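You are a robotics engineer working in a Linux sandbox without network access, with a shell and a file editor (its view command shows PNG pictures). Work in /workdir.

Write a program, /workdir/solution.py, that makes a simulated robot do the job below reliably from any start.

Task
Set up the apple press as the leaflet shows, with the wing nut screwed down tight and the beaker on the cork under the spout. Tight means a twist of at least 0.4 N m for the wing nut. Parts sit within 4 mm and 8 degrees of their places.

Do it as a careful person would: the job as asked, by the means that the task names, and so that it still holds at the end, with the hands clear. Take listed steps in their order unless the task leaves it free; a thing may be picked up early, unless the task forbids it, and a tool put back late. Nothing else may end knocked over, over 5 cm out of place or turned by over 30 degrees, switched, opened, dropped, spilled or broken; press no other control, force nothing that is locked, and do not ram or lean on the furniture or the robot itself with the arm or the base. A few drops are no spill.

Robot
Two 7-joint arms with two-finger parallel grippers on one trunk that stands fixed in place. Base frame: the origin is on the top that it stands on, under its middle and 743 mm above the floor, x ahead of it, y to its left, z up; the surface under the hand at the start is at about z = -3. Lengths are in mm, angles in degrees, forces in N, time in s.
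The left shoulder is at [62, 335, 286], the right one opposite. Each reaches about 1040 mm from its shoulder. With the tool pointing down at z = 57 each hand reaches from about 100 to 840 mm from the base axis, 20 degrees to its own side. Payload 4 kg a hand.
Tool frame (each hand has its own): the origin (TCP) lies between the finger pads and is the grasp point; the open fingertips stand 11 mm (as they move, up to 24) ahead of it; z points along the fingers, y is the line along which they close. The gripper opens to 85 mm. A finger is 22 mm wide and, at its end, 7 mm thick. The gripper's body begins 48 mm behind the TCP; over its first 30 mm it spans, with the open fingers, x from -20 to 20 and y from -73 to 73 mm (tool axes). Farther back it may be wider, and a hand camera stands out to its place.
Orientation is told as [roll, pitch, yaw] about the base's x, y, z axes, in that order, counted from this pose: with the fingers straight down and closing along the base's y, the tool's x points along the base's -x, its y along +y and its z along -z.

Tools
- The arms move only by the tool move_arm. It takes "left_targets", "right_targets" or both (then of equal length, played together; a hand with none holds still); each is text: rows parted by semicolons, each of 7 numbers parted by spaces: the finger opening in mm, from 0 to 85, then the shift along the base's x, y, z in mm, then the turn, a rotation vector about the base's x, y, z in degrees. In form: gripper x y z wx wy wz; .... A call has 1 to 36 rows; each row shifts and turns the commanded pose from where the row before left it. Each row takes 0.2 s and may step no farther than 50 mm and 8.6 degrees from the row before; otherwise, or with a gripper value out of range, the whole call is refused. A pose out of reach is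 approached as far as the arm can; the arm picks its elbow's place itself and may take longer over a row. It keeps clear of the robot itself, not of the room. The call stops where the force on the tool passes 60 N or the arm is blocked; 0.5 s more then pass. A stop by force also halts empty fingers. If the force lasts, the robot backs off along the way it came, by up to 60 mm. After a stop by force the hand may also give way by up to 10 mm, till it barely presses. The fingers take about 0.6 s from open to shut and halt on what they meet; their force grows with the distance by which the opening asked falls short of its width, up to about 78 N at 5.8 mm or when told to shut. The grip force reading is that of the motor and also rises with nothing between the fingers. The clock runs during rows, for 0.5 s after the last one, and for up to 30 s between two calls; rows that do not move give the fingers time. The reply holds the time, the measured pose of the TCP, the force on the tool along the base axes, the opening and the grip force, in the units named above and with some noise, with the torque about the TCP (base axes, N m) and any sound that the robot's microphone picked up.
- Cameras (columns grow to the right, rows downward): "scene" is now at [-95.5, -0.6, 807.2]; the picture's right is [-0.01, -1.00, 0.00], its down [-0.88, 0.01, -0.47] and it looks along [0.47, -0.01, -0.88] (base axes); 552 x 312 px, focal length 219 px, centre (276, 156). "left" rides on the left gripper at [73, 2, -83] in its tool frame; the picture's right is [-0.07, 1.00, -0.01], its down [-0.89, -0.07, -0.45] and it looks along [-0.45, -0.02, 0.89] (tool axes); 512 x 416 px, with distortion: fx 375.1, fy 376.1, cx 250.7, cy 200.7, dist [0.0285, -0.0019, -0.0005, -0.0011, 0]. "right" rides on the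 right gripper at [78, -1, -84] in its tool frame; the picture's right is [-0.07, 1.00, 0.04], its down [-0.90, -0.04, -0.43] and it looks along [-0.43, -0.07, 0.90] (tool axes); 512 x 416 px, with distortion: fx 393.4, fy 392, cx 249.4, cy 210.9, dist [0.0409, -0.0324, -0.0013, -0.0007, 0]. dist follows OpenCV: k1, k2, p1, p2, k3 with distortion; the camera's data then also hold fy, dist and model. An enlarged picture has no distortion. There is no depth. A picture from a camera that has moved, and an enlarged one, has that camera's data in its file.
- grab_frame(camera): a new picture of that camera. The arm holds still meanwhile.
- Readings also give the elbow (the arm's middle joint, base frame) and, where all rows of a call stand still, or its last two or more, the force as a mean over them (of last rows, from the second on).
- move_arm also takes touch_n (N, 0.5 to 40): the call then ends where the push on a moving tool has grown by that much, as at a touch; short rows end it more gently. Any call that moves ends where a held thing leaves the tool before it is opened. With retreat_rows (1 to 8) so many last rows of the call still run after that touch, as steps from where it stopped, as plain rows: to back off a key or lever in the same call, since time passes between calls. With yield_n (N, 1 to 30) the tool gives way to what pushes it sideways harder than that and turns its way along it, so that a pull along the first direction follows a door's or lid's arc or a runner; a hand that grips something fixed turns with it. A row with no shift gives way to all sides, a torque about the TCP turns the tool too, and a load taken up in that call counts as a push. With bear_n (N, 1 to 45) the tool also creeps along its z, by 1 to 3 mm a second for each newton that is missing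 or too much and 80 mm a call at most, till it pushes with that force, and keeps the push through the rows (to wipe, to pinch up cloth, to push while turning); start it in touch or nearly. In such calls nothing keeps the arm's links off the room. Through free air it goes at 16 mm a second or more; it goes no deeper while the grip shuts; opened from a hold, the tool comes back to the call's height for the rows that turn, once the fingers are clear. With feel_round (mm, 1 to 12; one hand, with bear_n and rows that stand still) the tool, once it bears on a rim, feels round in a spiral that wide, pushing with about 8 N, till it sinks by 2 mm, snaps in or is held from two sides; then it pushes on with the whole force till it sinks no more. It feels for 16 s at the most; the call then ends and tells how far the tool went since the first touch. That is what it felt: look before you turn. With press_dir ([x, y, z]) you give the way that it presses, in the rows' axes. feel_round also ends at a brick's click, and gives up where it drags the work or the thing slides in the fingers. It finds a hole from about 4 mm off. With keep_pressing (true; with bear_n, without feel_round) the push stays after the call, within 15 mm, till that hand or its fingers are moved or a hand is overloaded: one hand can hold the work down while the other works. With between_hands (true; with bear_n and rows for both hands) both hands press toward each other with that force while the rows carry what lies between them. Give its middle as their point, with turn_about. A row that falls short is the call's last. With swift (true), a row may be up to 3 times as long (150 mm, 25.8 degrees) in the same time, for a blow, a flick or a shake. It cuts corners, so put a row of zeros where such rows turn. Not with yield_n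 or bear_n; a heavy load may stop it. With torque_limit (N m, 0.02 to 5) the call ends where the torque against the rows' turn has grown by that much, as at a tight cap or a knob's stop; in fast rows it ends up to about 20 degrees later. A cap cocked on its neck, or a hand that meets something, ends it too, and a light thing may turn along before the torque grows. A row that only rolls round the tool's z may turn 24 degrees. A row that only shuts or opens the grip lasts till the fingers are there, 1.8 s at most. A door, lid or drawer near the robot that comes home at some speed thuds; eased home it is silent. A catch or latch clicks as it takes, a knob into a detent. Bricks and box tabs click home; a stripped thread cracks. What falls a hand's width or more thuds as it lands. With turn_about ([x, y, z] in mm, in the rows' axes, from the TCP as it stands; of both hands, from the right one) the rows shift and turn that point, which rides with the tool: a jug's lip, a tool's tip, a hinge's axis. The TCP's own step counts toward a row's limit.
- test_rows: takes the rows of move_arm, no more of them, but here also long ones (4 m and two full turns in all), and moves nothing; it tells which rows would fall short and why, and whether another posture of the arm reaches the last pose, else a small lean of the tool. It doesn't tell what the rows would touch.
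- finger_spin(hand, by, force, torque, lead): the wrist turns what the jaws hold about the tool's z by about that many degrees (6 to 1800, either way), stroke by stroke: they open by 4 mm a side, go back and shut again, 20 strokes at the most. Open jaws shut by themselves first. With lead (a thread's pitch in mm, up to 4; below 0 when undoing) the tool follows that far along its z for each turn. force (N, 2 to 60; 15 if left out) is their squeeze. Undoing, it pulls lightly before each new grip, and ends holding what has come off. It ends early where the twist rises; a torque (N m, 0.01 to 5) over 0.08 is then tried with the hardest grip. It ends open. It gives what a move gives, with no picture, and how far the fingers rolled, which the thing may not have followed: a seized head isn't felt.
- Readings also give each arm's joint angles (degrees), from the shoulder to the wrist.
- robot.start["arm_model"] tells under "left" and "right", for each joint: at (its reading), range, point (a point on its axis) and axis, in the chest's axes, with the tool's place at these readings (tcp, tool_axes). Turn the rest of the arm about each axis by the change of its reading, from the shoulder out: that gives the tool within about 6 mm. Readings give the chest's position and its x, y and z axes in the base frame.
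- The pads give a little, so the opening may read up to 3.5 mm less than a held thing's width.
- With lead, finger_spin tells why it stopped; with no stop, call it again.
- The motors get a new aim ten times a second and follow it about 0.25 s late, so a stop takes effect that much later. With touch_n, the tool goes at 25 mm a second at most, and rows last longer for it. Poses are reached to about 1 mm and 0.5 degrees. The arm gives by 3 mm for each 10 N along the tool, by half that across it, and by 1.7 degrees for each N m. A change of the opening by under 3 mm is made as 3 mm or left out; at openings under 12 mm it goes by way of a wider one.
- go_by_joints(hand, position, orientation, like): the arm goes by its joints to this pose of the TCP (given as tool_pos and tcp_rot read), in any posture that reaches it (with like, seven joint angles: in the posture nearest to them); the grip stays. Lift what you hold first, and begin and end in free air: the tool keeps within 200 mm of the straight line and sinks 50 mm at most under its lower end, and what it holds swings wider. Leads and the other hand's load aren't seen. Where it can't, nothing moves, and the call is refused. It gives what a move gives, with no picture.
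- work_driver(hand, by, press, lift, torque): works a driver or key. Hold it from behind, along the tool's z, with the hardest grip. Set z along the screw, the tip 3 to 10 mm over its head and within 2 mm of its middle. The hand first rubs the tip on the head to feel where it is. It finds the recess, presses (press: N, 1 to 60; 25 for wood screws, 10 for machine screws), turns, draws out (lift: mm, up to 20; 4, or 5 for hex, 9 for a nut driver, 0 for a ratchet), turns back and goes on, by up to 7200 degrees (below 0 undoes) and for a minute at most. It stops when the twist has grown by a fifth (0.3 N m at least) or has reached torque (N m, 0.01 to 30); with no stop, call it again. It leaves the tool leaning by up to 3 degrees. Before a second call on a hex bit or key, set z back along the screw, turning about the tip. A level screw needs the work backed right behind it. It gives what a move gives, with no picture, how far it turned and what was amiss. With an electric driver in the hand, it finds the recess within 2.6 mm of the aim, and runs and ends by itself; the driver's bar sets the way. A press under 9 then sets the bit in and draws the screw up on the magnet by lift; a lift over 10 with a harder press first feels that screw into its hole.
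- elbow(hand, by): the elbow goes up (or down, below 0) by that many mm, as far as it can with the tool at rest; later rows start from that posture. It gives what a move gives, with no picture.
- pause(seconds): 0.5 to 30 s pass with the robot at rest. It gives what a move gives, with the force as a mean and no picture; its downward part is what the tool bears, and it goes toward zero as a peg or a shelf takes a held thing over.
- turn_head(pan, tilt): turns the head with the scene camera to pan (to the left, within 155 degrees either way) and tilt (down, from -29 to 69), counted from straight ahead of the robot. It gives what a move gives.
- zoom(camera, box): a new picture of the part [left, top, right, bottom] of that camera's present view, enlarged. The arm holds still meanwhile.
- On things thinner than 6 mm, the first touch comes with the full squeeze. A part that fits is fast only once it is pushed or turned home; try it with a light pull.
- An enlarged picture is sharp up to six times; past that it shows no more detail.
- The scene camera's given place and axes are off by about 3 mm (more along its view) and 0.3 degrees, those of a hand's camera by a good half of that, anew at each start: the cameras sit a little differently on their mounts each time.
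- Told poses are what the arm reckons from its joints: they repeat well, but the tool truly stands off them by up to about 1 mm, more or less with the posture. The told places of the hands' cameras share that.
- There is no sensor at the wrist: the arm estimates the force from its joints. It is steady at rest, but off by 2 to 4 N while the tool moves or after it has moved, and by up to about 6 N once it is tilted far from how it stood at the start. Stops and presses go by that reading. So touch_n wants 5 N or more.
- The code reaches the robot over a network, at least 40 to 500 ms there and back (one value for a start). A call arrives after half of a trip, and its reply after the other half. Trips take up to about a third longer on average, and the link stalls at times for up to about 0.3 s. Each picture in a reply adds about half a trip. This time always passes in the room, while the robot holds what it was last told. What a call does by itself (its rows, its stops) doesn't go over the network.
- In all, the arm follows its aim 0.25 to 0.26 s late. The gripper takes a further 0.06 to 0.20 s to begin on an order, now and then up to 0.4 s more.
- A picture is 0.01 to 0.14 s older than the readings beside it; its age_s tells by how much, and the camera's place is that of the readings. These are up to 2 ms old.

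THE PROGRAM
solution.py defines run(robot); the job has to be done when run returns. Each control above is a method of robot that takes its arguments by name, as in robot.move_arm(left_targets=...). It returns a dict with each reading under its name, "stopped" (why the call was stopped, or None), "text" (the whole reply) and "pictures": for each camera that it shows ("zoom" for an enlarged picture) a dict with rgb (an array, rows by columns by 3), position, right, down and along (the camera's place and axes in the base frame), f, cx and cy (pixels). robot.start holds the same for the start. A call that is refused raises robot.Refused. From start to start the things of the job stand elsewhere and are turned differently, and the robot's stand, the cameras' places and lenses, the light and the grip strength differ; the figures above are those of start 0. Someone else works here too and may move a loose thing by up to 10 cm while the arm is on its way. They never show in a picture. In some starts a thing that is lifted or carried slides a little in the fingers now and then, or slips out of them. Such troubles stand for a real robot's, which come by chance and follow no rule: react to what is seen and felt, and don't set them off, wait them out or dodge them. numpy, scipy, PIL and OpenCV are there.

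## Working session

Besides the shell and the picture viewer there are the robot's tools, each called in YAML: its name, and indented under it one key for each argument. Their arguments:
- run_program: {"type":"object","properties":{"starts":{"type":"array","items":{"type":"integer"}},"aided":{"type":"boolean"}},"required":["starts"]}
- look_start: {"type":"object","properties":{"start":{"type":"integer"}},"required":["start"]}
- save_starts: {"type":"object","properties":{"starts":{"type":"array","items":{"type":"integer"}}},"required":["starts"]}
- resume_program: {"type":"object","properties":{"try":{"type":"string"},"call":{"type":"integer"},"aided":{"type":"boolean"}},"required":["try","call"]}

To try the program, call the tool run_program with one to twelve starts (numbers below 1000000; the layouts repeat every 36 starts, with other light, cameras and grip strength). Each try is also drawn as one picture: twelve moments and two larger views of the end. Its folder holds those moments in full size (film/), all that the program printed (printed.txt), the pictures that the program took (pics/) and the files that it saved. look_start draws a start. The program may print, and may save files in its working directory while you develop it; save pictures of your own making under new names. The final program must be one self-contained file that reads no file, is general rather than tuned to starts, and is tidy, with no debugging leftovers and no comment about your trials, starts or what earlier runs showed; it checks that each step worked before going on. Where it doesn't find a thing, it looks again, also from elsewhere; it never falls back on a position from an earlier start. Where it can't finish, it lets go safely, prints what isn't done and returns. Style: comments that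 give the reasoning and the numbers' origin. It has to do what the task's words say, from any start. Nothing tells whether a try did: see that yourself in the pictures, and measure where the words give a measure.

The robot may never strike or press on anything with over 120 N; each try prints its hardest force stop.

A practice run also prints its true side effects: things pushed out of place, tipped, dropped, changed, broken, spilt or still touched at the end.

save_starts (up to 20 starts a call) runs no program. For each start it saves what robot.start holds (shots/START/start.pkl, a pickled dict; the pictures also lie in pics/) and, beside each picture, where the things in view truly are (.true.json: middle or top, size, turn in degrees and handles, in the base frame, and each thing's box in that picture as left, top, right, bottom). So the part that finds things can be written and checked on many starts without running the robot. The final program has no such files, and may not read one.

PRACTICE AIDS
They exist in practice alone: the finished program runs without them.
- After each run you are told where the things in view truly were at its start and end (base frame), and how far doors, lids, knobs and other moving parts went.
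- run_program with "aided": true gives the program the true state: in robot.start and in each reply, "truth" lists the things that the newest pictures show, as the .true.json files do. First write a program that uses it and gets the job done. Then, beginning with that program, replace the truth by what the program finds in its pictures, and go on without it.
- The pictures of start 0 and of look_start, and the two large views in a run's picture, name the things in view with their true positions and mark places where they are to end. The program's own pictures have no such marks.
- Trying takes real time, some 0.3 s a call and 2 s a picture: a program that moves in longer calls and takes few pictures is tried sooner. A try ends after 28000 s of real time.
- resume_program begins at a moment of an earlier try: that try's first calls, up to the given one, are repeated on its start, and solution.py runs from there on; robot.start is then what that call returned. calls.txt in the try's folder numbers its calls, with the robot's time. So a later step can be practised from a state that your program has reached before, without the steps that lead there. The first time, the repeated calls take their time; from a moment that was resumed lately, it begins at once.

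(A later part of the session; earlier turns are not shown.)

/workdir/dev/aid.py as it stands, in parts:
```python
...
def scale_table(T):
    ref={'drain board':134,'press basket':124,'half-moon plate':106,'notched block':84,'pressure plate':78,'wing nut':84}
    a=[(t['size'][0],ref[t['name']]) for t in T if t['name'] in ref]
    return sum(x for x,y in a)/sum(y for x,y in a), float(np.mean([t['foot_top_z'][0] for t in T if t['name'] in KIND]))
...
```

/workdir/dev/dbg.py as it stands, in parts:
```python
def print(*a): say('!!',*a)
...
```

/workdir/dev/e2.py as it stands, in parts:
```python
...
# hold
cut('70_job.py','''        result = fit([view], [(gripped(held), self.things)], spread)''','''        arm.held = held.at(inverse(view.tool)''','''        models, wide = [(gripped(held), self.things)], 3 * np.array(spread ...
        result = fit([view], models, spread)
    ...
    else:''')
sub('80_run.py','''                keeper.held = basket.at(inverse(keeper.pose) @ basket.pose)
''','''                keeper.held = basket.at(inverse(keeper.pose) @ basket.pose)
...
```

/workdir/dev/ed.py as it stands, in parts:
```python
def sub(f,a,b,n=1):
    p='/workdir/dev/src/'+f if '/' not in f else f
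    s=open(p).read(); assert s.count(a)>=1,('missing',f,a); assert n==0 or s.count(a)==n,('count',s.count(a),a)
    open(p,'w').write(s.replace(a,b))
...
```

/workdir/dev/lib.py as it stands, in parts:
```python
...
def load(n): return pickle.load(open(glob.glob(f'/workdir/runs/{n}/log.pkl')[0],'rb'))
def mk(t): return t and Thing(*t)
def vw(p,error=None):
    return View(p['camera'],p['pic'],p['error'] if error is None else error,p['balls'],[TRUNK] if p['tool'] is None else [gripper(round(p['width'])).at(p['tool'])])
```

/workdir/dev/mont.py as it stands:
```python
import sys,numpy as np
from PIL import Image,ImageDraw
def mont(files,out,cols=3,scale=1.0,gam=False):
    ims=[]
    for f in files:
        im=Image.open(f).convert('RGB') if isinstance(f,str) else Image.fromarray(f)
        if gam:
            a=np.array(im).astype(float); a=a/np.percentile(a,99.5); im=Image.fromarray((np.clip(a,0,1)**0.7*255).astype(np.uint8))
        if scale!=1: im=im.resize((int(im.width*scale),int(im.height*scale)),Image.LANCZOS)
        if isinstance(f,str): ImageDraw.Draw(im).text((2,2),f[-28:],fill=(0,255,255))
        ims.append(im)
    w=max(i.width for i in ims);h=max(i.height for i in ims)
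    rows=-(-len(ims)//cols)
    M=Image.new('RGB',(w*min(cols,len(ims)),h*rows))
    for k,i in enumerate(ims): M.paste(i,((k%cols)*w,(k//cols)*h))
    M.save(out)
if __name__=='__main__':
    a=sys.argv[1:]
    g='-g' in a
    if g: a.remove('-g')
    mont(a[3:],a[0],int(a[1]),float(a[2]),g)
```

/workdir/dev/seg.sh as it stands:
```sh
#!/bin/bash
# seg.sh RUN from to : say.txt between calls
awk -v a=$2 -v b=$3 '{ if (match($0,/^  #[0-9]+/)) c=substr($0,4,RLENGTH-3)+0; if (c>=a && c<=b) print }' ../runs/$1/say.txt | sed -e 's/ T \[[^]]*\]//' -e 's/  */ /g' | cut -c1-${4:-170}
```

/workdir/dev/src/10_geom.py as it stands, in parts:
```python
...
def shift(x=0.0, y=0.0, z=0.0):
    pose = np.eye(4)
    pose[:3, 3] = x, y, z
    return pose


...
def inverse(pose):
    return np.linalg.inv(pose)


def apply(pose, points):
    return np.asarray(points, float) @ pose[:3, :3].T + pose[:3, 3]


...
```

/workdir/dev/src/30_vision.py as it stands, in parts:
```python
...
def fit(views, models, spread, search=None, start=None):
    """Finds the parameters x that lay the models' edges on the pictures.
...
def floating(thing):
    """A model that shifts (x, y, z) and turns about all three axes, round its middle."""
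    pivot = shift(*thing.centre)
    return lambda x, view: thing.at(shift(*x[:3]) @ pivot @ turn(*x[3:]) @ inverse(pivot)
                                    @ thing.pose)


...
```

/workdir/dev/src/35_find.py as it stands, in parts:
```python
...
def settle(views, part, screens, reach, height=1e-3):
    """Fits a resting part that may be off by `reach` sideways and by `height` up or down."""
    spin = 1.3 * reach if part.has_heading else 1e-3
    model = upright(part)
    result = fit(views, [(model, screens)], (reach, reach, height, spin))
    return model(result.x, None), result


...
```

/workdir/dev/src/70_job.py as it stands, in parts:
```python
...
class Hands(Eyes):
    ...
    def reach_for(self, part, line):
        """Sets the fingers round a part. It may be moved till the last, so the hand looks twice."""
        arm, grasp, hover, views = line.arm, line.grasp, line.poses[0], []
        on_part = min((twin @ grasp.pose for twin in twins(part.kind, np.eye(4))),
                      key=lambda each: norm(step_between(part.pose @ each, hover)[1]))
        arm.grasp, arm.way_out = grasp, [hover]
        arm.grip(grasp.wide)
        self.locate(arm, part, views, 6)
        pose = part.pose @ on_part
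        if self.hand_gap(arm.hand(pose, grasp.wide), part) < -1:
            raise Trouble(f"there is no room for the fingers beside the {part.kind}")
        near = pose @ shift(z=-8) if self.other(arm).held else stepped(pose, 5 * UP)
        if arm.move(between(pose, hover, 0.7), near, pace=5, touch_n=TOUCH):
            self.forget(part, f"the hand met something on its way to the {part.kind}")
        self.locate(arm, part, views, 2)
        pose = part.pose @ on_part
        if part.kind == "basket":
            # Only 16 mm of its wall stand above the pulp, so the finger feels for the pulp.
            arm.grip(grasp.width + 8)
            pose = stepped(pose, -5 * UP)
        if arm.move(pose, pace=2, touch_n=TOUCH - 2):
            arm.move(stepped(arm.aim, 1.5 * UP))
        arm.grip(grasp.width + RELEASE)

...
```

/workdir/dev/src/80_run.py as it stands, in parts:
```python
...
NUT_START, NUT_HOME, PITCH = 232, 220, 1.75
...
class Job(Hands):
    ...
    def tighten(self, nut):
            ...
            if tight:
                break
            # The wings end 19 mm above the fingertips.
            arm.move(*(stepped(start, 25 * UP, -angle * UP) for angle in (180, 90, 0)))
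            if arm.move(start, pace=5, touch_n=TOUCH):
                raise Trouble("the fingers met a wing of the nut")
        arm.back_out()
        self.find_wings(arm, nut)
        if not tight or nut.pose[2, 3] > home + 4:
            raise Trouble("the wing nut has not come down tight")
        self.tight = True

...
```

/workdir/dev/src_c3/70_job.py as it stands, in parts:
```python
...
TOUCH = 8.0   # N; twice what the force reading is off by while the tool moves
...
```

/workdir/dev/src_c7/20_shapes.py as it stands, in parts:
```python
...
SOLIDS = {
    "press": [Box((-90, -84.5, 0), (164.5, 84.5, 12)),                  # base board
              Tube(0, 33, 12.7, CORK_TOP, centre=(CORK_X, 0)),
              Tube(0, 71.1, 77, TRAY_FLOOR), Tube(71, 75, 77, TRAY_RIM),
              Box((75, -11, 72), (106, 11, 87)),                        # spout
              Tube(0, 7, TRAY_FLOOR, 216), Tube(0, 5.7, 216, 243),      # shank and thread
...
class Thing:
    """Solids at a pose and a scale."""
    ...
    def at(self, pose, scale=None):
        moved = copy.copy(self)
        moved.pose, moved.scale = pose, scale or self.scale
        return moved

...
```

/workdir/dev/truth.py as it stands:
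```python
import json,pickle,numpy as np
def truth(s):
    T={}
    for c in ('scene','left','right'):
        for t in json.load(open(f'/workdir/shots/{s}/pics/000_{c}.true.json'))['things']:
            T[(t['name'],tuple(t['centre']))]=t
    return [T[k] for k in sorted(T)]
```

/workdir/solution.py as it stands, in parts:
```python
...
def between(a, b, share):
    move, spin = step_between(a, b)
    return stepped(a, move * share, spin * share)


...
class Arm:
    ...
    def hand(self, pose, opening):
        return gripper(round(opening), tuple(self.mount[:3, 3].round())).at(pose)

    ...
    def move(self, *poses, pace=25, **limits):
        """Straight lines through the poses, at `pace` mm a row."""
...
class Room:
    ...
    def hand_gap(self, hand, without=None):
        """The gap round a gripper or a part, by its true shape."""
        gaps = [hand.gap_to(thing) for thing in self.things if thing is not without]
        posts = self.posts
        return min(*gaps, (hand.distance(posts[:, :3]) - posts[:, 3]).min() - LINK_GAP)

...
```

run_program:
  starts: [367,368,369,372,373,374,375,376,377,378,379,407]

```text
start 367: the program ran to its end; ended at 1028 s after 426 calls; force stops 0; side effects: none; picture: runs/040_start367/film.png
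truly, at the start (base frame, mm): drain board middle [461.0, 196.0, 5.0], turned -57.0 degrees; press basket middle [132.0, 166.0, 29.0], turned 27.0 degrees; half-moon plate middle [427.0, 362.0, 6.0], turned 84.0 degrees; half-moon plate middle [452.0, -71.0, 6.0], turned 142.0 degrees; notched block middle [292.0, -18.0, 4.0], turned -174.0 degrees; notched block middle [197.0, -120.0, 4.0], turned -115.0 degrees; notched block middle [254.0, -352.0, 4.0], turned -13.0 degrees; notched block middle [439.0, 541.0, 4.0], turned -58.0 degrees; pressure plate middle [297.0, -252.0, 4.0], turned -102.0 degrees; enamel beaker middle [453.0, -186.0, 20.0], turned 91.0 degrees; wing nut middle [286.0, 387.0, 6.0], turned 65.0 degrees
truly, at the end (base frame, mm): drain board middle [313.0, 155.0, 84.0], turned -76.0 degrees; press basket middle [314.0, 155.0, 115.0], turned -51.0 degrees; half-moon plate middle [340.0, 158.0, 145.0], turned -84.0 degrees; half-moon plate middle [288.0, 152.0, 145.0], turned 96.0 degrees; notched block middle [336.0, 157.0, 178.0], turned -84.0 degrees; notched block middle [316.0, 132.0, 162.0], turned -174.0 degrees; notched block middle [292.0, 152.0, 178.0], turned -83.0 degrees; notched block middle [311.0, 177.0, 162.0], turned -174.0 degrees; pressure plate middle [314.0, 154.0, 197.0], turned -82.0 degrees; enamel beaker middle [327.0, 41.0, 33.0], turned -69.0 degrees; wing nut middle [314.0, 155.0, 218.0], turned -24.0 degrees; press leaflet middle [689.0, -168.0, 129.0], turned -71.0 degrees

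start 368: the program ran to its end; ended at 777 s after 363 calls; force stops 0; side effects: none; picture: runs/040_start368/film.png
truly, at the start (base frame, mm): drain board middle [524.0, 156.0, 4.0], turned 88.0 degrees; press basket middle [183.0, 186.0, 28.0], turned 114.0 degrees; half-moon plate middle [367.0, -144.0, 5.0], turned 18.0 degrees; half-moon plate middle [378.0, 243.0, 5.0], turned -87.0 degrees; notched block middle [236.0, 405.0, 3.0], turned 95.0 degrees; notched block middle [421.0, -49.0, 3.0], turned 102.0 degrees; notched block middle [131.0, -206.0, 3.0], turned 56.0 degrees; notched block middle [231.0, -228.0, 3.0], turned 163.0 degrees; pressure plate middle [430.0, 473.0, 3.0], turned 174.0 degrees; enamel beaker middle [425.0, -216.0, 19.0], turned 35.0 degrees; wing nut middle [187.0, -93.0, 5.0], turned -116.0 degrees; press leaflet middle [646.0, -135.0, 119.0], turned -93.0 degrees
truly, at the end (base frame, mm): drain board middle [305.0, 45.0, 87.0], turned 68.0 degrees; press basket middle [304.0, 45.0, 119.0], turned 115.0 degrees; half-moon plate middle [277.0, 44.0, 150.0], turned 92.0 degrees; half-moon plate middle [332.0, 47.0, 150.0], turned -87.0 degrees; notched block middle [282.0, 45.0, 183.0], turned 93.0 degrees; notched block middle [307.0, 22.0, 168.0], turned 3.0 degrees; notched block middle [331.0, 46.0, 183.0], turned 93.0 degrees; notched block middle [304.0, 69.0, 167.0], turned -178.0 degrees; pressure plate middle [306.0, 46.0, 203.0], turned 94.0 degrees; enamel beaker middle [313.0, -74.0, 33.0], turned -65.0 degrees; wing nut middle [306.0, 46.0, 225.0], turned 14.0 degrees; press leaflet middle [646.0, -135.0, 119.0], turned -93.0 degrees

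start 369: the program ran to its end; ended at 1017 s after 439 calls; force stops 0; side effects: none; picture: runs/040_start369/film.png
truly, at the start (base frame, mm): drain board middle [535.0, 145.0, 10.0], turned -116.0 degrees; press basket middle [221.0, 311.0, 36.0], turned 19.0 degrees; half-moon plate middle [407.0, -242.0, 11.0], turned -90.0 degrees; half-moon plate middle [175.0, -210.0, 11.0], turned -167.0 degrees; notched block middle [382.0, -80.0, 9.0], turned 67.0 degrees; notched block middle [526.0, 272.0, 9.0], turned 4.0 degrees; notched block middle [255.0, -290.0, 9.0], turned 162.0 degrees; notched block middle [295.0, -234.0, 9.0], turned 180.0 degrees; pressure plate middle [625.0, 404.0, 9.0], turned 154.0 degrees; enamel beaker middle [458.0, -143.0, 26.0], turned -57.0 degrees; wing nut middle [375.0, 462.0, 11.0], turned -53.0 degrees
truly, at the end (base frame, mm): drain board middle [362.0, 159.0, 98.0], turned -138.0 degrees; press basket middle [361.0, 160.0, 132.0], turned 17.0 degrees; half-moon plate middle [389.0, 157.0, 165.0], turned -94.0 degrees; half-moon plate middle [332.0, 162.0, 165.0], turned 86.0 degrees; notched block middle [359.0, 132.0, 184.0], turned -5.0 degrees; notched block middle [335.0, 160.0, 201.0], turned -95.0 degrees; notched block middle [386.0, 156.0, 201.0], turned -95.0 degrees; notched block middle [361.0, 184.0, 184.0], turned 175.0 degrees; pressure plate middle [360.0, 158.0, 223.0], turned 114.0 degrees; enamel beaker middle [352.0, 31.0, 41.0], turned -56.0 degrees; wing nut middle [361.0, 158.0, 246.0], turned -56.0 degrees; press leaflet middle [627.0, -269.0, 123.0], turned -95.0 degrees

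start 372: the program ran to its end; ended at 836 s after 384 calls; force stops 0; side effects: none; picture: runs/040_start372/film.png
truly, at the start (base frame, mm): drain board middle [438.0, 68.0, 9.0], turned 180.0 degrees; press basket middle [157.0, 119.0, 33.0], turned 75.0 degrees; half-moon plate middle [405.0, 356.0, 10.0], turned -19.0 degrees; half-moon plate middle [414.0, -276.0, 10.0], turned 153.0 degrees; notched block middle [257.0, -322.0, 8.0], turned -73.0 degrees; notched block middle [176.0, -356.0, 8.0], turned 55.0 degrees; notched block middle [285.0, -563.0, 8.0], turned 108.0 degrees; notched block middle [286.0, 318.0, 8.0], turned 61.0 degrees; pressure plate middle [418.0, -423.0, 8.0], turned 50.0 degrees; enamel beaker middle [430.0, -67.0, 24.0], turned -11.0 degrees; wing nut middle [143.0, 272.0, 10.0], turned -177.0 degrees; press leaflet middle [614.0, -334.0, 131.0], turned -84.0 degrees
truly, at the end (base frame, mm): drain board middle [256.0, -81.0, 93.0], turned 139.0 degrees; press basket middle [257.0, -81.0, 126.0], turned 75.0 degrees; half-moon plate middle [284.0, -81.0, 158.0], turned -89.0 degrees; half-moon plate middle [230.0, -82.0, 157.0], turned 91.0 degrees; notched block middle [257.0, -105.0, 176.0], turned 1.0 degrees; notched block middle [256.0, -56.0, 176.0], turned 1.0 degrees; notched block middle [230.0, -81.0, 192.0], turned 90.0 degrees; notched block middle [280.0, -80.0, 192.0], turned 91.0 degrees; pressure plate middle [255.0, -81.0, 213.0], turned 107.0 degrees; enamel beaker middle [258.0, -202.0, 38.0], turned -91.0 degrees; wing nut middle [255.0, -81.0, 235.0], turned -115.0 degrees; press leaflet middle [614.0, -334.0, 131.0], turned -84.0 degrees

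start 373: the program ran to its end; ended at 940 s after 394 calls; force stops 0; side effects: none; picture: runs/040_start373/film.png
truly, at the start (base frame, mm): drain board middle [467.0, 129.0, 9.0], turned 105.0 degrees; press basket middle [198.0, 173.0, 32.0], turned 42.0 degrees; half-moon plate middle [645.0, 302.0, 10.0], turned -99.0 degrees; half-moon plate middle [444.0, -176.0, 10.0], turned 74.0 degrees; notched block middle [368.0, -329.0, 8.0], turned 89.0 degrees; notched block middle [142.0, 13.0, 8.0], turned -72.0 degrees; notched block middle [239.0, -474.0, 8.0], turned -152.0 degrees; notched block middle [445.0, -13.0, 8.0], turned -108.0 degrees; pressure plate middle [344.0, 347.0, 8.0], turned -103.0 degrees; enamel beaker middle [281.0, -245.0, 23.0], turned 70.0 degrees; wing nut middle [201.0, -164.0, 10.0], turned -108.0 degrees
truly, at the end (base frame, mm): drain board middle [330.0, -11.0, 88.0], turned 105.0 degrees; press basket middle [331.0, -10.0, 118.0], turned 40.0 degrees; half-moon plate middle [356.0, -11.0, 148.0], turned -90.0 degrees; half-moon plate middle [305.0, -11.0, 148.0], turned 90.0 degrees; notched block middle [331.0, -34.0, 165.0], turned 0.0 degrees; notched block middle [308.0, -11.0, 180.0], turned 90.0 degrees; notched block middle [332.0, 12.0, 165.0], turned 0.0 degrees; pressure plate middle [330.0, -10.0, 199.0], turned 177.0 degrees; enamel beaker middle [330.0, -126.0, 37.0], turned -70.0 degrees; wing nut middle [329.0, -10.0, 220.0], turned -66.0 degrees

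start 374: the program ran to its end; ended at 1014 s after 438 calls; force stops 0; side effects: none; picture: runs/040_start374/film.png
truly, at the start (base frame, mm): drain board middle [514.0, 49.0, 2.0], turned -13.0 degrees; press basket middle [328.0, 105.0, 25.0], turned -143.0 degrees; half-moon plate middle [90.0, 145.0, 3.0], turned -161.0 degrees; half-moon plate middle [364.0, 270.0, 3.0], turned -100.0 degrees; notched block middle [195.0, -50.0, 1.0], turned 104.0 degrees; notched block middle [466.0, -167.0, 1.0], turned 58.0 degrees; notched block middle [497.0, -283.0, 1.0], turned -18.0 degrees; notched block middle [341.0, -556.0, 1.0], turned 21.0 degrees; pressure plate middle [337.0, 420.0, 1.0], turned 35.0 degrees; enamel beaker middle [206.0, -277.0, 16.0], turned 110.0 degrees; wing nut middle [484.0, -424.0, 3.0], turned -66.0 degrees; press leaflet middle [715.0, -310.0, 118.0], turned -73.0 degrees
truly, at the end (base frame, mm): drain board middle [332.0, -67.0, 81.0], turned -73.0 degrees; press basket middle [333.0, -67.0, 113.0], turned -138.0 degrees; half-moon plate middle [306.0, -70.0, 143.0], turned 97.0 degrees; half-moon plate middle [358.0, -64.0, 143.0], turned -84.0 degrees; notched block middle [331.0, -44.0, 160.0], turned -174.0 degrees; notched block middle [335.0, -91.0, 160.0], turned -175.0 degrees; notched block middle [355.0, -66.0, 175.0], turned -84.0 degrees; notched block middle [308.0, -69.0, 176.0], turned 95.0 degrees; pressure plate middle [333.0, -67.0, 195.0], turned -69.0 degrees; enamel beaker middle [345.0, -183.0, 30.0], turned -11.0 degrees; wing nut middle [333.0, -68.0, 216.0], turned -126.0 degrees

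start 375: the program ran to its end; ended at 1088 s after 433 calls; force stops 0; side effects: none; picture: runs/040_start375/film.png
truly, at the start (base frame, mm): drain board middle [503.0, -133.0, 5.0], turned 118.0 degrees; press basket middle [178.0, -79.0, 29.0], turned -68.0 degrees; half-moon plate middle [209.0, 195.0, 6.0], turned 138.0 degrees; half-moon plate middle [53.0, -454.0, 6.0], turned 166.0 degrees; notched block middle [416.0, -368.0, 4.0], turned 59.0 degrees; notched block middle [282.0, -387.0, 4.0], turned 67.0 degrees; notched block middle [403.0, -494.0, 4.0], turned 124.0 degrees; notched block middle [260.0, -518.0, 4.0], turned -71.0 degrees; pressure plate middle [509.0, 181.0, 4.0], turned 25.0 degrees; enamel beaker middle [198.0, -259.0, 20.0], turned 53.0 degrees; wing nut middle [369.0, 220.0, 6.0], turned -119.0 degrees
truly, at the end (base frame, mm): drain board middle [325.0, -158.0, 89.0], turned 138.0 degrees; press basket middle [326.0, -157.0, 122.0], turned -76.0 degrees; half-moon plate middle [352.0, -160.0, 153.0], turned -95.0 degrees; half-moon plate middle [298.0, -155.0, 153.0], turned 85.0 degrees; notched block middle [327.0, -135.0, 172.0], turned 176.0 degrees; notched block middle [323.0, -183.0, 172.0], turned 175.0 degrees; notched block middle [348.0, -162.0, 188.0], turned 85.0 degrees; notched block middle [300.0, -158.0, 188.0], turned -95.0 degrees; pressure plate middle [324.0, -159.0, 208.0], turned 8.0 degrees; enamel beaker middle [313.0, -279.0, 34.0], turned 53.0 degrees; wing nut middle [324.0, -159.0, 231.0], turned -149.0 degrees; press leaflet middle [638.0, -468.0, 128.0], turned -92.0 degrees

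start 376: the program ran to its end; ended at 749 s after 356 calls; force stops 0; side effects: none; picture: runs/040_start376/film.png
truly, at the start (base frame, mm): drain board middle [474.0, 74.0, 4.0], turned 143.0 degrees; press basket middle [578.0, 309.0, 27.0], turned 23.0 degrees; half-moon plate middle [408.0, -302.0, 5.0], turned 165.0 degrees; half-moon plate middle [358.0, 285.0, 5.0], turned -66.0 degrees; notched block middle [177.0, 56.0, 3.0], turned -43.0 degrees; notched block middle [303.0, -455.0, 3.0], turned 54.0 degrees; notched block middle [456.0, -437.0, 3.0], turned -79.0 degrees; notched block middle [192.0, -340.0, 3.0], turned -74.0 degrees; pressure plate middle [211.0, 315.0, 3.0], turned 62.0 degrees; enamel beaker middle [195.0, -190.0, 18.0], turned 16.0 degrees; wing nut middle [454.0, 491.0, 5.0], turned -108.0 degrees
truly, at the end (base frame, mm): drain board middle [317.0, 38.0, 83.0], turned 103.0 degrees; press basket middle [316.0, 38.0, 114.0], turned 26.0 degrees; half-moon plate middle [290.0, 37.0, 144.0], turned 92.0 degrees; half-moon plate middle [342.0, 40.0, 144.0], turned -87.0 degrees; notched block middle [316.0, 62.0, 162.0], turned 3.0 degrees; notched block middle [341.0, 41.0, 177.0], turned 93.0 degrees; notched block middle [295.0, 38.0, 177.0], turned -87.0 degrees; notched block middle [316.0, 16.0, 162.0], turned -177.0 degrees; pressure plate middle [318.0, 39.0, 196.0], turned 62.0 degrees; enamel beaker middle [322.0, -77.0, 32.0], turned 96.0 degrees; wing nut middle [318.0, 39.0, 218.0], turned 42.0 degrees; press leaflet middle [623.0, -348.0, 134.0], turned -86.0 degrees

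start 377: the program ran to its end; ended at 1011 s after 442 calls; force stops 0; side effects: none; picture: runs/040_start377/film.png
truly, at the start (base frame, mm): drain board middle [522.0, -11.0, 10.0], turned 12.0 degrees; press basket middle [358.0, 140.0, 34.0], turned 102.0 degrees; half-moon plate middle [413.0, 344.0, 11.0], turned 172.0 degrees; half-moon plate middle [561.0, 176.0, 11.0], turned -100.0 degrees; notched block middle [188.0, 36.0, 9.0], turned -99.0 degrees; notched block middle [445.0, -270.0, 9.0], turned 157.0 degrees; notched block middle [234.0, -320.0, 9.0], turned -138.0 degrees; pressure plate middle [250.0, 231.0, 9.0], turned -12.0 degrees; enamel beaker middle [224.0, -144.0, 25.0], turned 120.0 degrees; wing nut middle [276.0, -237.0, 11.0], turned -9.0 degrees
truly, at the end (base frame, mm): drain board middle [349.0, -39.0, 92.0], turned 32.0 degrees; press basket middle [348.0, -39.0, 124.0], turned 103.0 degrees; half-moon plate middle [376.0, -41.0, 155.0], turned -92.0 degrees; half-moon plate middle [322.0, -40.0, 155.0], turned 89.0 degrees; notched block middle [326.0, -39.0, 189.0], turned -91.0 degrees; pressure plate middle [349.0, -39.0, 209.0], turned -31.0 degrees; enamel beaker middle [346.0, -160.0, 39.0], turned 60.0 degrees; wing nut middle [349.0, -40.0, 231.0], turned -44.0 degrees

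start 378: the program ran to its end; ended at 919 s after 420 calls; force stops 0; side effects: none; picture: runs/040_start378/film.png
truly, at the start (base frame, mm): drain board middle [510.0, 7.0, 11.0], turned 108.0 degrees; press basket middle [177.0, 114.0, 37.0], turned 89.0 degrees; half-moon plate middle [291.0, 321.0, 12.0], turned -25.0 degrees; half-moon plate middle [453.0, 240.0, 12.0], turned -172.0 degrees; notched block middle [234.0, -83.0, 10.0], turned -98.0 degrees; notched block middle [274.0, -223.0, 10.0], turned -177.0 degrees; notched block middle [181.0, -385.0, 10.0], turned -138.0 degrees; notched block middle [398.0, -385.0, 10.0], turned 15.0 degrees; pressure plate middle [263.0, -419.0, 10.0], turned 12.0 degrees; enamel beaker middle [377.0, -261.0, 27.0], turned 21.0 degrees; wing nut middle [256.0, 428.0, 12.0], turned 13.0 degrees
truly, at the end (base frame, mm): drain board middle [343.0, -12.0, 99.0], turned 107.0 degrees; press basket middle [342.0, -12.0, 133.0], turned 89.0 degrees; half-moon plate middle [372.0, -9.0, 166.0], turned -84.0 degrees; half-moon plate middle [315.0, -16.0, 166.0], turned 96.0 degrees; notched block middle [345.0, -38.0, 186.0], turned -175.0 degrees; notched block middle [341.0, 13.0, 186.0], turned -175.0 degrees; notched block middle [369.0, -9.0, 203.0], turned -84.0 degrees; notched block middle [318.0, -15.0, 203.0], turned 96.0 degrees; pressure plate middle [344.0, -12.0, 224.0], turned -19.0 degrees; enamel beaker middle [356.0, -137.0, 42.0], turned 2.0 degrees; wing nut middle [344.0, -12.0, 248.0], turned -149.0 degrees; press leaflet middle [608.0, -345.0, 127.0], turned -84.0 degrees

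start 379: the program ran to its end; ended at 1135 s after 506 calls; force stops 0; side effects: none; picture: runs/040_start379/film.png
truly, at the start (base frame, mm): drain board middle [550.0, -32.0, 4.0], turned 13.0 degrees; press basket middle [280.0, 43.0, 27.0], turned -70.0 degrees; half-moon plate middle [465.0, -143.0, 5.0], turned 77.0 degrees; half-moon plate middle [339.0, 160.0, 5.0], turned 20.0 degrees; notched block middle [92.0, 140.0, 3.0], turned -20.0 degrees; notched block middle [264.0, -480.0, 3.0], turned -138.0 degrees; notched block middle [242.0, -297.0, 3.0], turned 32.0 degrees; notched block middle [410.0, -310.0, 3.0], turned 49.0 degrees; pressure plate middle [467.0, 339.0, 3.0], turned 101.0 degrees; enamel beaker middle [504.0, -282.0, 18.0], turned -81.0 degrees; wing nut middle [236.0, -172.0, 5.0], turned 99.0 degrees
truly, at the end (base frame, mm): drain board middle [352.0, -114.0, 82.0], turned -7.0 degrees; press basket middle [353.0, -113.0, 113.0], turned -73.0 degrees; half-moon plate middle [328.0, -116.0, 143.0], turned 96.0 degrees; half-moon plate middle [378.0, -110.0, 143.0], turned -83.0 degrees; notched block middle [330.0, -117.0, 175.0], turned -84.0 degrees; notched block middle [375.0, -112.0, 175.0], turned -84.0 degrees; notched block middle [356.0, -137.0, 160.0], turned 6.0 degrees; notched block middle [351.0, -91.0, 160.0], turned -174.0 degrees; pressure plate middle [353.0, -115.0, 194.0], turned 61.0 degrees; enamel beaker middle [365.0, -226.0, 32.0], turned -80.0 degrees; wing nut middle [353.0, -114.0, 215.0], turned -127.0 degrees

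start 407: the program ran to its end; ended at 1190 s after 443 calls; force stops 0; side effects: none; picture: runs/040_start407/film.png
truly, at the start (base frame, mm): drain board middle [340.0, 266.0, 10.0], turned -109.0 degrees; press basket middle [415.0, -216.0, 35.0], turned -128.0 degrees; half-moon plate middle [76.0, 144.0, 11.0], turned -95.0 degrees; half-moon plate middle [140.0, -9.0, 11.0], turned 72.0 degrees; notched block middle [766.0, -214.0, 9.0], turned -19.0 degrees; notched block middle [608.0, -144.0, 9.0], turned -51.0 degrees; notched block middle [924.0, 32.0, 9.0], turned 95.0 degrees; notched block middle [586.0, 149.0, 9.0], turned 87.0 degrees; pressure plate middle [234.0, -61.0, 9.0], turned 9.0 degrees; enamel beaker middle [727.0, -67.0, 25.0], turned -36.0 degrees; wing nut middle [714.0, 57.0, 11.0], turned 133.0 degrees
truly, at the end (base frame, mm): drain board middle [477.0, -10.0, 95.0], turned -131.0 degrees; press basket middle [477.0, -8.0, 128.0], turned -131.0 degrees; half-moon plate middle [476.0, 19.0, 160.0], turned 0.0 degrees; half-moon plate middle [476.0, -37.0, 160.0], turned -180.0 degrees; notched block middle [477.0, 14.0, 195.0], turned 1.0 degrees; notched block middle [479.0, -35.0, 195.0], turned -180.0 degrees; notched block middle [454.0, -10.0, 179.0], turned -90.0 degrees; pressure plate middle [478.0, -11.0, 216.0], turned 9.0 degrees; enamel beaker middle [601.0, -11.0, 40.0], turned 8.0 degrees; wing nut middle [477.0, -11.0, 239.0], turned 71.0 degrees
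```

```bash
cd /workdir/dev; python3 sm.py 040; for r in 373 378 374; do grep "^>press" ../runs/040_start$r/say.txt | cut -c1-60; awk '/==== beaker/{n++} n' ../runs/040_start$r/say.txt | grep "^>hold\|^>insp\|^>short" | tr '\n' ';'; echo; done; python3 fin.py 038 | sed -e 's/ \(dr\|ha\|bl\|pr\|wi\)[0-9.]*//g'; python3 fin.py 034 | sed -e 's/ \(dr\|ha\|bl\|pr\|wi\)[0-9.]*//g' | cut -c1-90
```

```text
start367 DONE calls 426 t 1028 grip 35 ['tight z 219.7'] 
   55 the hand met something on its way to the basket. slide@71 bas 5mm/0dL 
start368 DONE calls 363 t 777 grip 74 ['tight z 220.0']  
start369 DONE calls 436 t 1017 grip 31 ['tight z 219.8'] 
   137 the left arm did not get there: stopped (left hand): the held thing left the tool. 
   174 the left arm was stopped: stopped in row 11 (left hand): the held thing left the tool. slide@225 blo 3mm/1d slide@266 blo 2mm/6dL slide@287 blo 4mm/2d 
start372 DONE calls 384 t 836 grip 37 ['tight z 222.6'] slide@206 blo 9mm/6dL 
   247 the right arm did not get there: stopped (right hand): the held thing left the tool. 
start373 DONE calls 394 t 939 grip 56 ['tight z 222.0']  
start374 DONE calls 438 t 1014 grip 63 ['tight z 220.1'] 
   91 the right arm was stopped: stopped in row 5 (right hand): the held thing left the tool. 
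   117 the right arm was stopped: stopped in row 11 (right hand): the held thing left the tool. 
   162 the right arm did not get there: stopped (right hand): the held thing left the tool. slide@306 pre 7mm/3d 
start375 DONE calls 433 t 1088 grip 38 ['tight z 221.0'] 
   275 the left arm was stopped: stopped in row 9 (left hand): the held thing left the tool. 
start376 DONE calls 356 t 748 grip 71 ['tight z 220.8']  
start377 DONE calls 442 t 1010 grip 81 ['tight z 220.5']  
start378 DONE calls 420 t 919 grip 82 ['tight z 221.8'] 
   90 the right arm was stopped: stopped in row 5 (right hand): the held thing left the tool. 
   247 the pressure plate is not where it was. 
start379 DONE calls 506 t 1134 grip 48 ['tight z 220.1'] 
   108 the right arm did not get there: stopped (right hand): the held thing left the tool. 
   173 the left arm did not get there: stopped (left hand): the held thing left the tool. 
   197 the half-moon is not where it was. 
   357 the left arm was stopped: stopped in row 13 (left hand): the held thing left the tool. 
   358 the left arm was stopped: stopped in row 1 (left hand): the held thing left the tool. slide@494 bea 14mm/2dL 
start407 DONE calls 443 t 1189 grip 40 ['tight z 221.0'] 
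   109 the arms cannot pass each other. 
   127 the right arm did not get there: stopped (right hand): the held thing left the tool. 
   255 the left arm did not get there: stopped (left hand): the held thing left the tool. 
>press [331.3 -11.2  -0.8] -90.1 0.955 true [1] head [4.3 2.
>hold x [-2.1 -0.1  1.3 -0.5 -0.3  0.2] sup 0.78 sh 0.98 ;>hold x [-0.   0.1  0.2 -0.4 -0.2  0.2] sup 0.84 sh 0.98 ;>short 1.0;>inspect [-0.  -2.2  1.1]  | seat ;
>press [343.9 -12.7  -0.3] -84.6 1.067 true [1] head [ 3.6 -
>hold x [-1.4 -0.  -0.1 -0.1 -1.   0.1] sup 0.78 sh 0.78 ;>hold x [ 0.2 -0.2 -0.4  0.  -0.2 -0. ] sup 0.80 sh 0.77 ;>short 3.5;>inspect [0.2 0.1 1.1]  | seat ;
>press [332.1 -67.7  -8.8] -83.9 0.97 true [1] head [-2.9  3
>hold x [-0.5 -0.   0.3  0.1  0.2 -0.1] sup 0.77 sh 0.97 ;>hold x [-0.1  0.1 -0.8  0.1 -1.  -0. ] sup 0.82 sh 0.97 ;>short 1.3;>inspect [ 0.9 -1.2  1. ]  | seat ;
start200 axis[ 0.  -0.4  0.4] ba1.0 be2.2
start201 axis[-0.4  0.1  0.7] ba3.1![-3.  -0.2  0.9] y0 t0 be1.4
start202 axis[-0.6 -1.1  0.3] ba1.0 be2.3
start203 axis[ 0.9 -0.3  1.3] ba2.4 be1.6
start204 axis[ 0.1 -0.9  0.3] ba2.0 be1.7
start205 axis[-0.3  0.5 -0. ] ba2.2 be1.2
start206 axis[1.2 0.7 0.4] ba1.5 be2.9
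start207 axis[ 0.7 -0.4  0.3] ba2.8 be2.5
start208 axis[0.1 0.4 0.6] ba1.4 be2.3
start209 axis[ 0.6  0.5 -0.2] ba1.4 be2.0
start211 axis[0.3 0.4 0.2] ba2.9 be1.6
start34 axis[ 0.   0.  -0.1] ba1.3 be197.3![ -49.5 -190.5  -14.1] y0 t0![ 123.3  245.7 -233.5] y0 t0
start109 axis[-0.3  0.4  0.3] ba2.8 be1.9
start115 axis[ 0.9 -0.2  0.2] ba1.5 be1.0
start118 axis[-0.1 -1.3  0.6] ba1.0 be2.6
start119 axis[0. 0. 1.] ba1.1![ 472.3  -14.1 -169.1] y4 t0![-244.   -49.6 -206.3] y0 t0 be
start139 axis[ 1.2 -0.1  1. ] ba2.9 be2.5
start155 axis[-0.3  0.7  1. ] ba3.2![1.  3.  0.5] y0 t0 be2.6
start28 axis[-0.6 -1.   1.4] ba1.1 be2.6
start30 axis[0.4 0.3 0.2] ba1.6 be2.7
start32 axis[-0.4  0.9 -0.2] ba2.1 be1.8
start33 axis[ 0.6 -0.   0.6] ba2.8 be3.5![1.3 2.9 1.4] y0 t0
start34 axis[ 0.   0.  -0.2] ba3.0![ 2.9  0.5 -0.6] y0 t0![-305.8  146.4 -153.2] y-35 t0![
start35 axis[-0.6 -0.3  0.4] ba2.1 be1.8
```

```bash
cd /workdir/dev; export OMP_NUM_THREADS=1 OPENBLAS_NUM_THREADS=1; cat > t31.py <<'E'
from lib import *
np.set_printoptions(precision=1,sign=' ',floatmode='fixed')
A=[]
for d in sorted(glob.glob('/workdir/runs/03[48]_*')):
    L=pickle.load(open(d+'/log.pkl','rb'))
    K=[k for k,p in enumerate(L['pics']) if p['held'] and p['held'][0]=='beaker']
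    if not K: continue
    ph,pi=L['pics'][K[-1]],L['pics'][K[-1]+1]; press=mk(pi['press']); s=press.scale
    T={}
    for p in L['pics'][K[-1]-6:]:
        for t in p['truth'] or []: T[t['name']]=t
    st=scale_table(L['start']['truth'])[0]
    pose=press.pose.copy(); pose[:2,3]=T['wing nut']['centre'][:2]
    e=apply(inverse(pose),T['enamel beaker']['centre'])[:2]-[118*st,0]
    seat=press.pose@shift(118*s,0,13*s); B=Thing('beaker',seat,s); V=vw(pi); fitted=[mk(t) for t in pi['fitted']]
    r=fit([V],[(floating(B),[press]+fitted)],(2,2,1.5,1.5,1.5,1e-3)); R=inverse(press.pose)[:3,:3]
    b,rb=settle([V],B,[press]+fitted,2); 
    cork=Thing('press',press.pose,s,SOLIDS['press'][1:2]); c,rc=settle([V],cork,[press.at(press.pose@shift(z=-1)),b]+fitted,1.5)
    c2,rp=settle([V],press,[b]+fitted,1.2)
    rel=apply(inverse(c2.pose),b.centre)[:2]-[118*s,0]
    print(d[14:].ljust(13),'true',e,'ds %4.1f'%((s-st)*118),'insp',(R@r.x[:3]),'flat',(R@(b.centre-B.centre))[:2],'vs cork',(R@(b.centre-c.centre))[:2],'%.2f %.2f'%(rc.support,rc.share),'vs press',rel,'eye',apply(inverse(seat),V.eye).astype(int))
    A.append([e,(R@r.x[:3])[:2]-e,(R@(b.centre-B.centre))[:2]-e,(R@(b.centre-c.centre))[:2]-e,rel-e])
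A=np.array(A); np.set_printoptions(precision=2); print(A.mean(0).ravel()); print(A.std(0).ravel())
E
python3 t31.py
```

```text
034_start109  true [ 0.8  1.1] ds -0.5 insp [ 0.8  0.7  0.9] flat [ 0.2  0.2] vs cork [ 0.5 -0.2] 0.93 0.75 vs press [ 0.4 -0.2] eye [ 116   91  183]
034_start115  true [ 0.1  0.8] ds -0.2 insp [-0.1  0.5  0.9] flat [-0.3  0.0] vs cork [ 0.2  0.2] 0.96 0.75 vs press [ 0.2  0.1] eye [  97   84  195]
034_start118  true [ 1.7  1.2] ds -0.5 insp [ 0.8  0.1  1.2] flat [ 0.1 -0.6] vs cork [ 1.2 -0.3] 0.92 0.75 vs press [ 1.1 -0.3] eye [ 109   91  180]
034_start139  true [ 2.1 -0.9] ds -0.1 insp [ 0.6 -0.2  1.3] flat [-0.1  0.6] vs cork [ 0.4  2.5] 0.91 0.75 vs press [ 0.3  2.5] eye [108 -91 198]
034_start155  true [ 1.6 -0.3] ds -0.3 insp [ 1.5 -0.5  1.4] flat [ 0.3  2.1] vs cork [ 0.1  1.9] 0.90 0.76 vs press [ 0.1  1.9] eye [  90 -151  140]
034_start28   true [ 0.1 -1.7] ds -0.5 insp [-0.4 -0.6  0.9] flat [-0.9 -1.2] vs cork [-0.4 -1.8] 0.96 0.75 vs press [-0.5 -1.7] eye [ 104   91  176]
034_start30   true [ 0.3  2.1] ds -0.6 insp [ 0.6  0.6  1.3] flat [-0.1 -0.1] vs cork [-0.7  0.8] 0.93 0.75 vs press [-0.8  0.9] eye [ 110   83  182]
034_start32   true [-0.7 -1.6] ds -1.3 insp [-0.3  0.0  1.6] flat [-1.2  0.8] vs cork [-2.4  0.4] 0.84 0.76 vs press [-2.4  0.4] eye [132 -48 181]
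034_start33   true [ 0.7  2.9] ds -0.6 insp [ 1.5  1.2  0.1] flat [ 1.2  1.0] vs cork [-0.3  1.8] 0.98 0.75 vs press [-0.2  1.8] eye [ 143  114  142]
034_start35   true [ 0.2 -0.4] ds -0.2 insp [-0.1 -0.5  1.1] flat [-0.9 -1.2] vs cork [-1.4 -1.8] 0.92 0.75 vs press [-1.5 -1.7] eye [ 111   93  179]
038_start200  true [ 0.9  1.5] ds -0.0 insp [ 0.3  0.7  0.7] flat [-0.1  0.3] vs cork [ 0.1  0.9] 0.96 0.75 vs press [ 0.0  0.9] eye [ 114   92  181]
038_start201  true [-0.4  0.2] ds -0.7 insp [-0.0 -0.0  1.6] flat [-1.0 -1.4] vs cork [-1.3 -0.9] 0.91 0.75 vs press [-1.3 -0.9] eye [ 113   93  183]
038_start202  true [ 1.9  0.1] ds -0.1 insp [ 0.3  0.4  1.1] flat [-0.5 -0.1] vs cork [ 0.7  0.4] 0.94 0.74 vs press [ 0.7  0.5] eye [ 133   49  180]
038_start203  true [-0.1  0.7] ds  0.1 insp [ 0.6  0.5  0.5] flat [ 0.2  0.2] vs cork [-1.0 -0.1] 0.97 0.75 vs press [-1.0 -0.1] eye [ 106   89  183]
038_start204  true [ 0.7  0.6] ds -0.4 insp [ 0.0 -0.3  0.6] flat [-0.4 -0.7] vs cork [ 0.2 -0.6] 0.96 0.75 vs press [ 0.1 -0.6] eye [ 104   90  185]
038_start205  true [ 0.3  0.8] ds -0.5 insp [ 0.2  0.3  1.6] flat [-0.8 -1.0] vs cork [-1.5 -1.5] 0.91 0.75 vs press [-1.5 -1.4] eye [ 108   84  177]
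038_start206  true [ 0.2  2.8] ds -0.0 insp [ 0.6  1.6  0.8] flat [ 0.2  1.1] vs cork [ 0.5  1.5] 0.96 0.75 vs press [ 0.4  1.5] eye [ 108   90  184]
038_start207  true [ 0.1  2.2] ds -0.5 insp [ 0.1  0.6  0.9] flat [-0.5  0.0] vs cork [-1.0  0.7] 0.94 0.75 vs press [-1.1  0.7] eye [ 112   94  182]
038_start208  true [-1.0 -0.6] ds -0.1 insp [-1.3  0.8  1.8] flat [-2.3 -0.7] vs cork [-1.6 -1.9] 0.88 0.76 vs press [-1.7 -1.9] eye [ 115   94  181]
038_start209  true [ 0.5  1.4] ds -0.0 insp [ 0.4  1.0  0.7] flat [-0.0  0.6] vs cork [ 0.3  0.6] 0.95 0.75 vs press [ 0.2  0.5] eye [ 110   92  183]
038_start211  true [ 1.2  0.2] ds -0.2 insp [ 1.0  0.2  1.3] flat [ 0.5  1.2] vs cork [ 0.2  1.0] 0.94 0.74 vs press [ 0.2  1.0] eye [105 -95 180]
[ 0.52  0.63 -0.18 -0.30 -0.82 -0.57 -0.86 -0.45 -0.91 -0.45]
[ 0.80  1.26  0.61  0.91  0.70  1.37  0.57  1.39  0.56  1.37]
```

```bash
cd /workdir/dev; grep "^@\|^>take" ../runs/040_start377/say.txt | cut -c1-50 | tr '\n' ';' | cut -c1-900; echo; ./seg.sh 040_start367 48 72 120 | grep -v "^ pic\| go " | head -24; ./seg.sh 040_start379 354 362 120| grep -v "^ pic"
```

```text
@ 53 ==== drain board;>take drain board [519.8 -11.8  10.8] right g0.0 c;@ 74 ==== basket;>take basket [356.5 137.7  34.7] left g0.5 c0.6 w1;>take basket [358.3 140.5  34.3] right g0.0 c0.3 w;@ 105 ==== half-moon;>take half-moon [557.1 173.   11.5] left g0.0 c0.6;@ 128 ==== half-moon;>take half-moon [410.4 339.4  11.5] left g0.5 c1.6;@ 149 ==== block;>take block [189.   34.8   9.8] right g0.0 c1.4 w2;@ 232 ==== block;>take block [ 444.4 -268.8    9.8] right g0.0 c1.1;@ 253 ==== block;>take block [ 235.4 -318.5    9.8] left g0.0 c1.0 ;@ 276 ==== block;>take block [ 156.4 -528.2    9.8] right g1.0 c2.3;@ 298 ==== pressure plate;>take pressure plate [248.8 226.8   9.8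] right g0.;@ 317 ==== wing nut;>take wing nut [ 277.2 -236.2   11.3] left g3.0 c6;@ 338 ==== tighten;>take wing nut [350.5 -40.8 242.3] left g0.0 c0.2 ;@ 418 ==== beaker;>take beaker [ 226.  -143.9   25.5] left g0.0 c0.3;

>take basket [132. 165.8 29.3] right g-10.0 c-9.5 w49.0 lean 0
 #53 t146 mo r [162.4 140.5 135.7] F [-0.3 -1.9 0.9] w 58.1 0.1 
>locate x [ 0.3 -0.7 -0.3 0. ] sup 0.81 sh 0.84 
 #55 t150 mo r [164.8 168.6 80.1] F [1.1 0. 2.2] w 58.9 0.5 stopped in row 16 (right hand): touch
!! Trying again, as the hand met something on its way to the basket.
 #56 t152 mo r [165. 142.1 136.7] F [-0.7 0.1 -1.2] w 58.5 0.1 
@ 56 == recheck
>recheck 1
@ 56 ==== basket
>search [] [('ha', 427, 360), ('ha', 449, -71), ('bl', 440, 538), ('bl', 194, -117), ('be', 449, -185), ('bl', 250, -348
>take basket [132.7 165.5 29.3] right g-10.0 c-9.5 w49.0 lean 0
 #63 t173 mo r [161. 145.9 135.2] F [-0.3 -1. 0.2] w 58.1 0.1 
>locate x [-0.9 -0.2 0.1 -0. ] sup 0.81 sh 0.96 
 #65 t177 mo r [160.6 146.5 51. ] F [-0.9 -2.5 0.5] w 58.1 0.1 
>locate x [-0. -0.1 0. -0. ] sup 0.83 sh 0.96 
 #67 t179 mo r [160.5 146.4 51.1] F [-0.9 -2.5 0.6] w 58.1 0.2 
 #68 t181 mo r [160.3 146.3 41.1] F [-1.4 -1.5 0.3] w 58.1 0.0 
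 #69 t182 mo r [160.3 146.3 41.1] F [-1.4 -1.5 0.4] w 54.0 0.2 
 #70 t184 mo r [159.7 146.1 41.2] F [ 1.3 -2.4 0.5] w 48.6 34.3 
 #71 t187 mo r [160.6 146.4 160.8] F [-0.5 -1.6 -5.7] w 48.6 33.5 
>hold x [ 0. -0.6 -4.5 0.1 0.1 0.1] sup 0.88 sh 0.60 
 #354 t781 mo l [ 241.7 -204.3 33.1] F [-1.1 -1.2 2.4] w 31.3 0.0 
 #355 t782 mo l [ 241.6 -204.3 33. ] F [-1.1 -1.2 2.4] w 13.3 0.1 
 #356 t784 mo l [ 241.6 -204.3 33. ] F [-1.1 -1.2 2.4] w 9.5 46.9 
 #357 t787 mo l [ 241.2 -203.6 168.3] F [ 0.2 -0.4 1.3] w 0.0 35.7 stopped in row 13 (left hand): the held thing left th
!! Trying again, as the left arm was stopped: stopped in row 13 (left hand): the held thing left the tool; the commanded
 #358 t788 mo l [ 241.2 -203.5 167.9] F [ 0.2 -0.3 1.3] w 0.0 36.0 stopped in row 1 (left hand): the held thing left the
!! Trying again, as the left arm was stopped: stopped in row 1 (left hand): the held thing left the tool; the commanded 
 #359 t789 mo l [ 241.2 -203.5 168. ] F [ 0.3 -0.3 1.3] w 0.0 36.1 
 #360 t790 mo l [ 241.2 -203.5 168. ] F [ 0.2 -0.3 1.3] w 30.9 0.1 
 #361 t793 mo l [ 241.4 -203.6 167.4] F [-1.9 0.3 0.4] w 30.9 0.0 
@ 361 == recheck
>recheck 9
@ 361 ==== wing nut
```

```bash
cd /workdir/dev; python3 - <<'E'
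from ed import *
sub('70_job.py','''        if arm.move(between(pose, hover, 0.7), near, pace=5, touch_n=TOUCH):
''','''        # Even where the way in is bent, its last stretch runs along the fingers if there is room.
        straight = [each for each in (pose @ shift(z=-40), pose @ shift(z=-20))
                    if self.hand_gap(arm.hand(each, grasp.wide), part) > 5]
        if arm.move(between(pose, hover, 0.7), *straight[:1], near, pace=5, touch_n=TOUCH):
''')
sub('80_run.py','''        if not tight or nut.pose[2, 3] > home + 4:
''','''        # A nut that has jammed at the thread's start feels tight too, but stands higher.
        if not tight or nut.pose[2, 3] > home + (NUT_START - NUT_HOME) / 2:
''')
E
./build.sh; awk 'length>100{print FILENAME": "FNR}' ../solution.py; ./build.sh aid.py spy.py dbg.py
```

```text
(no output)
```

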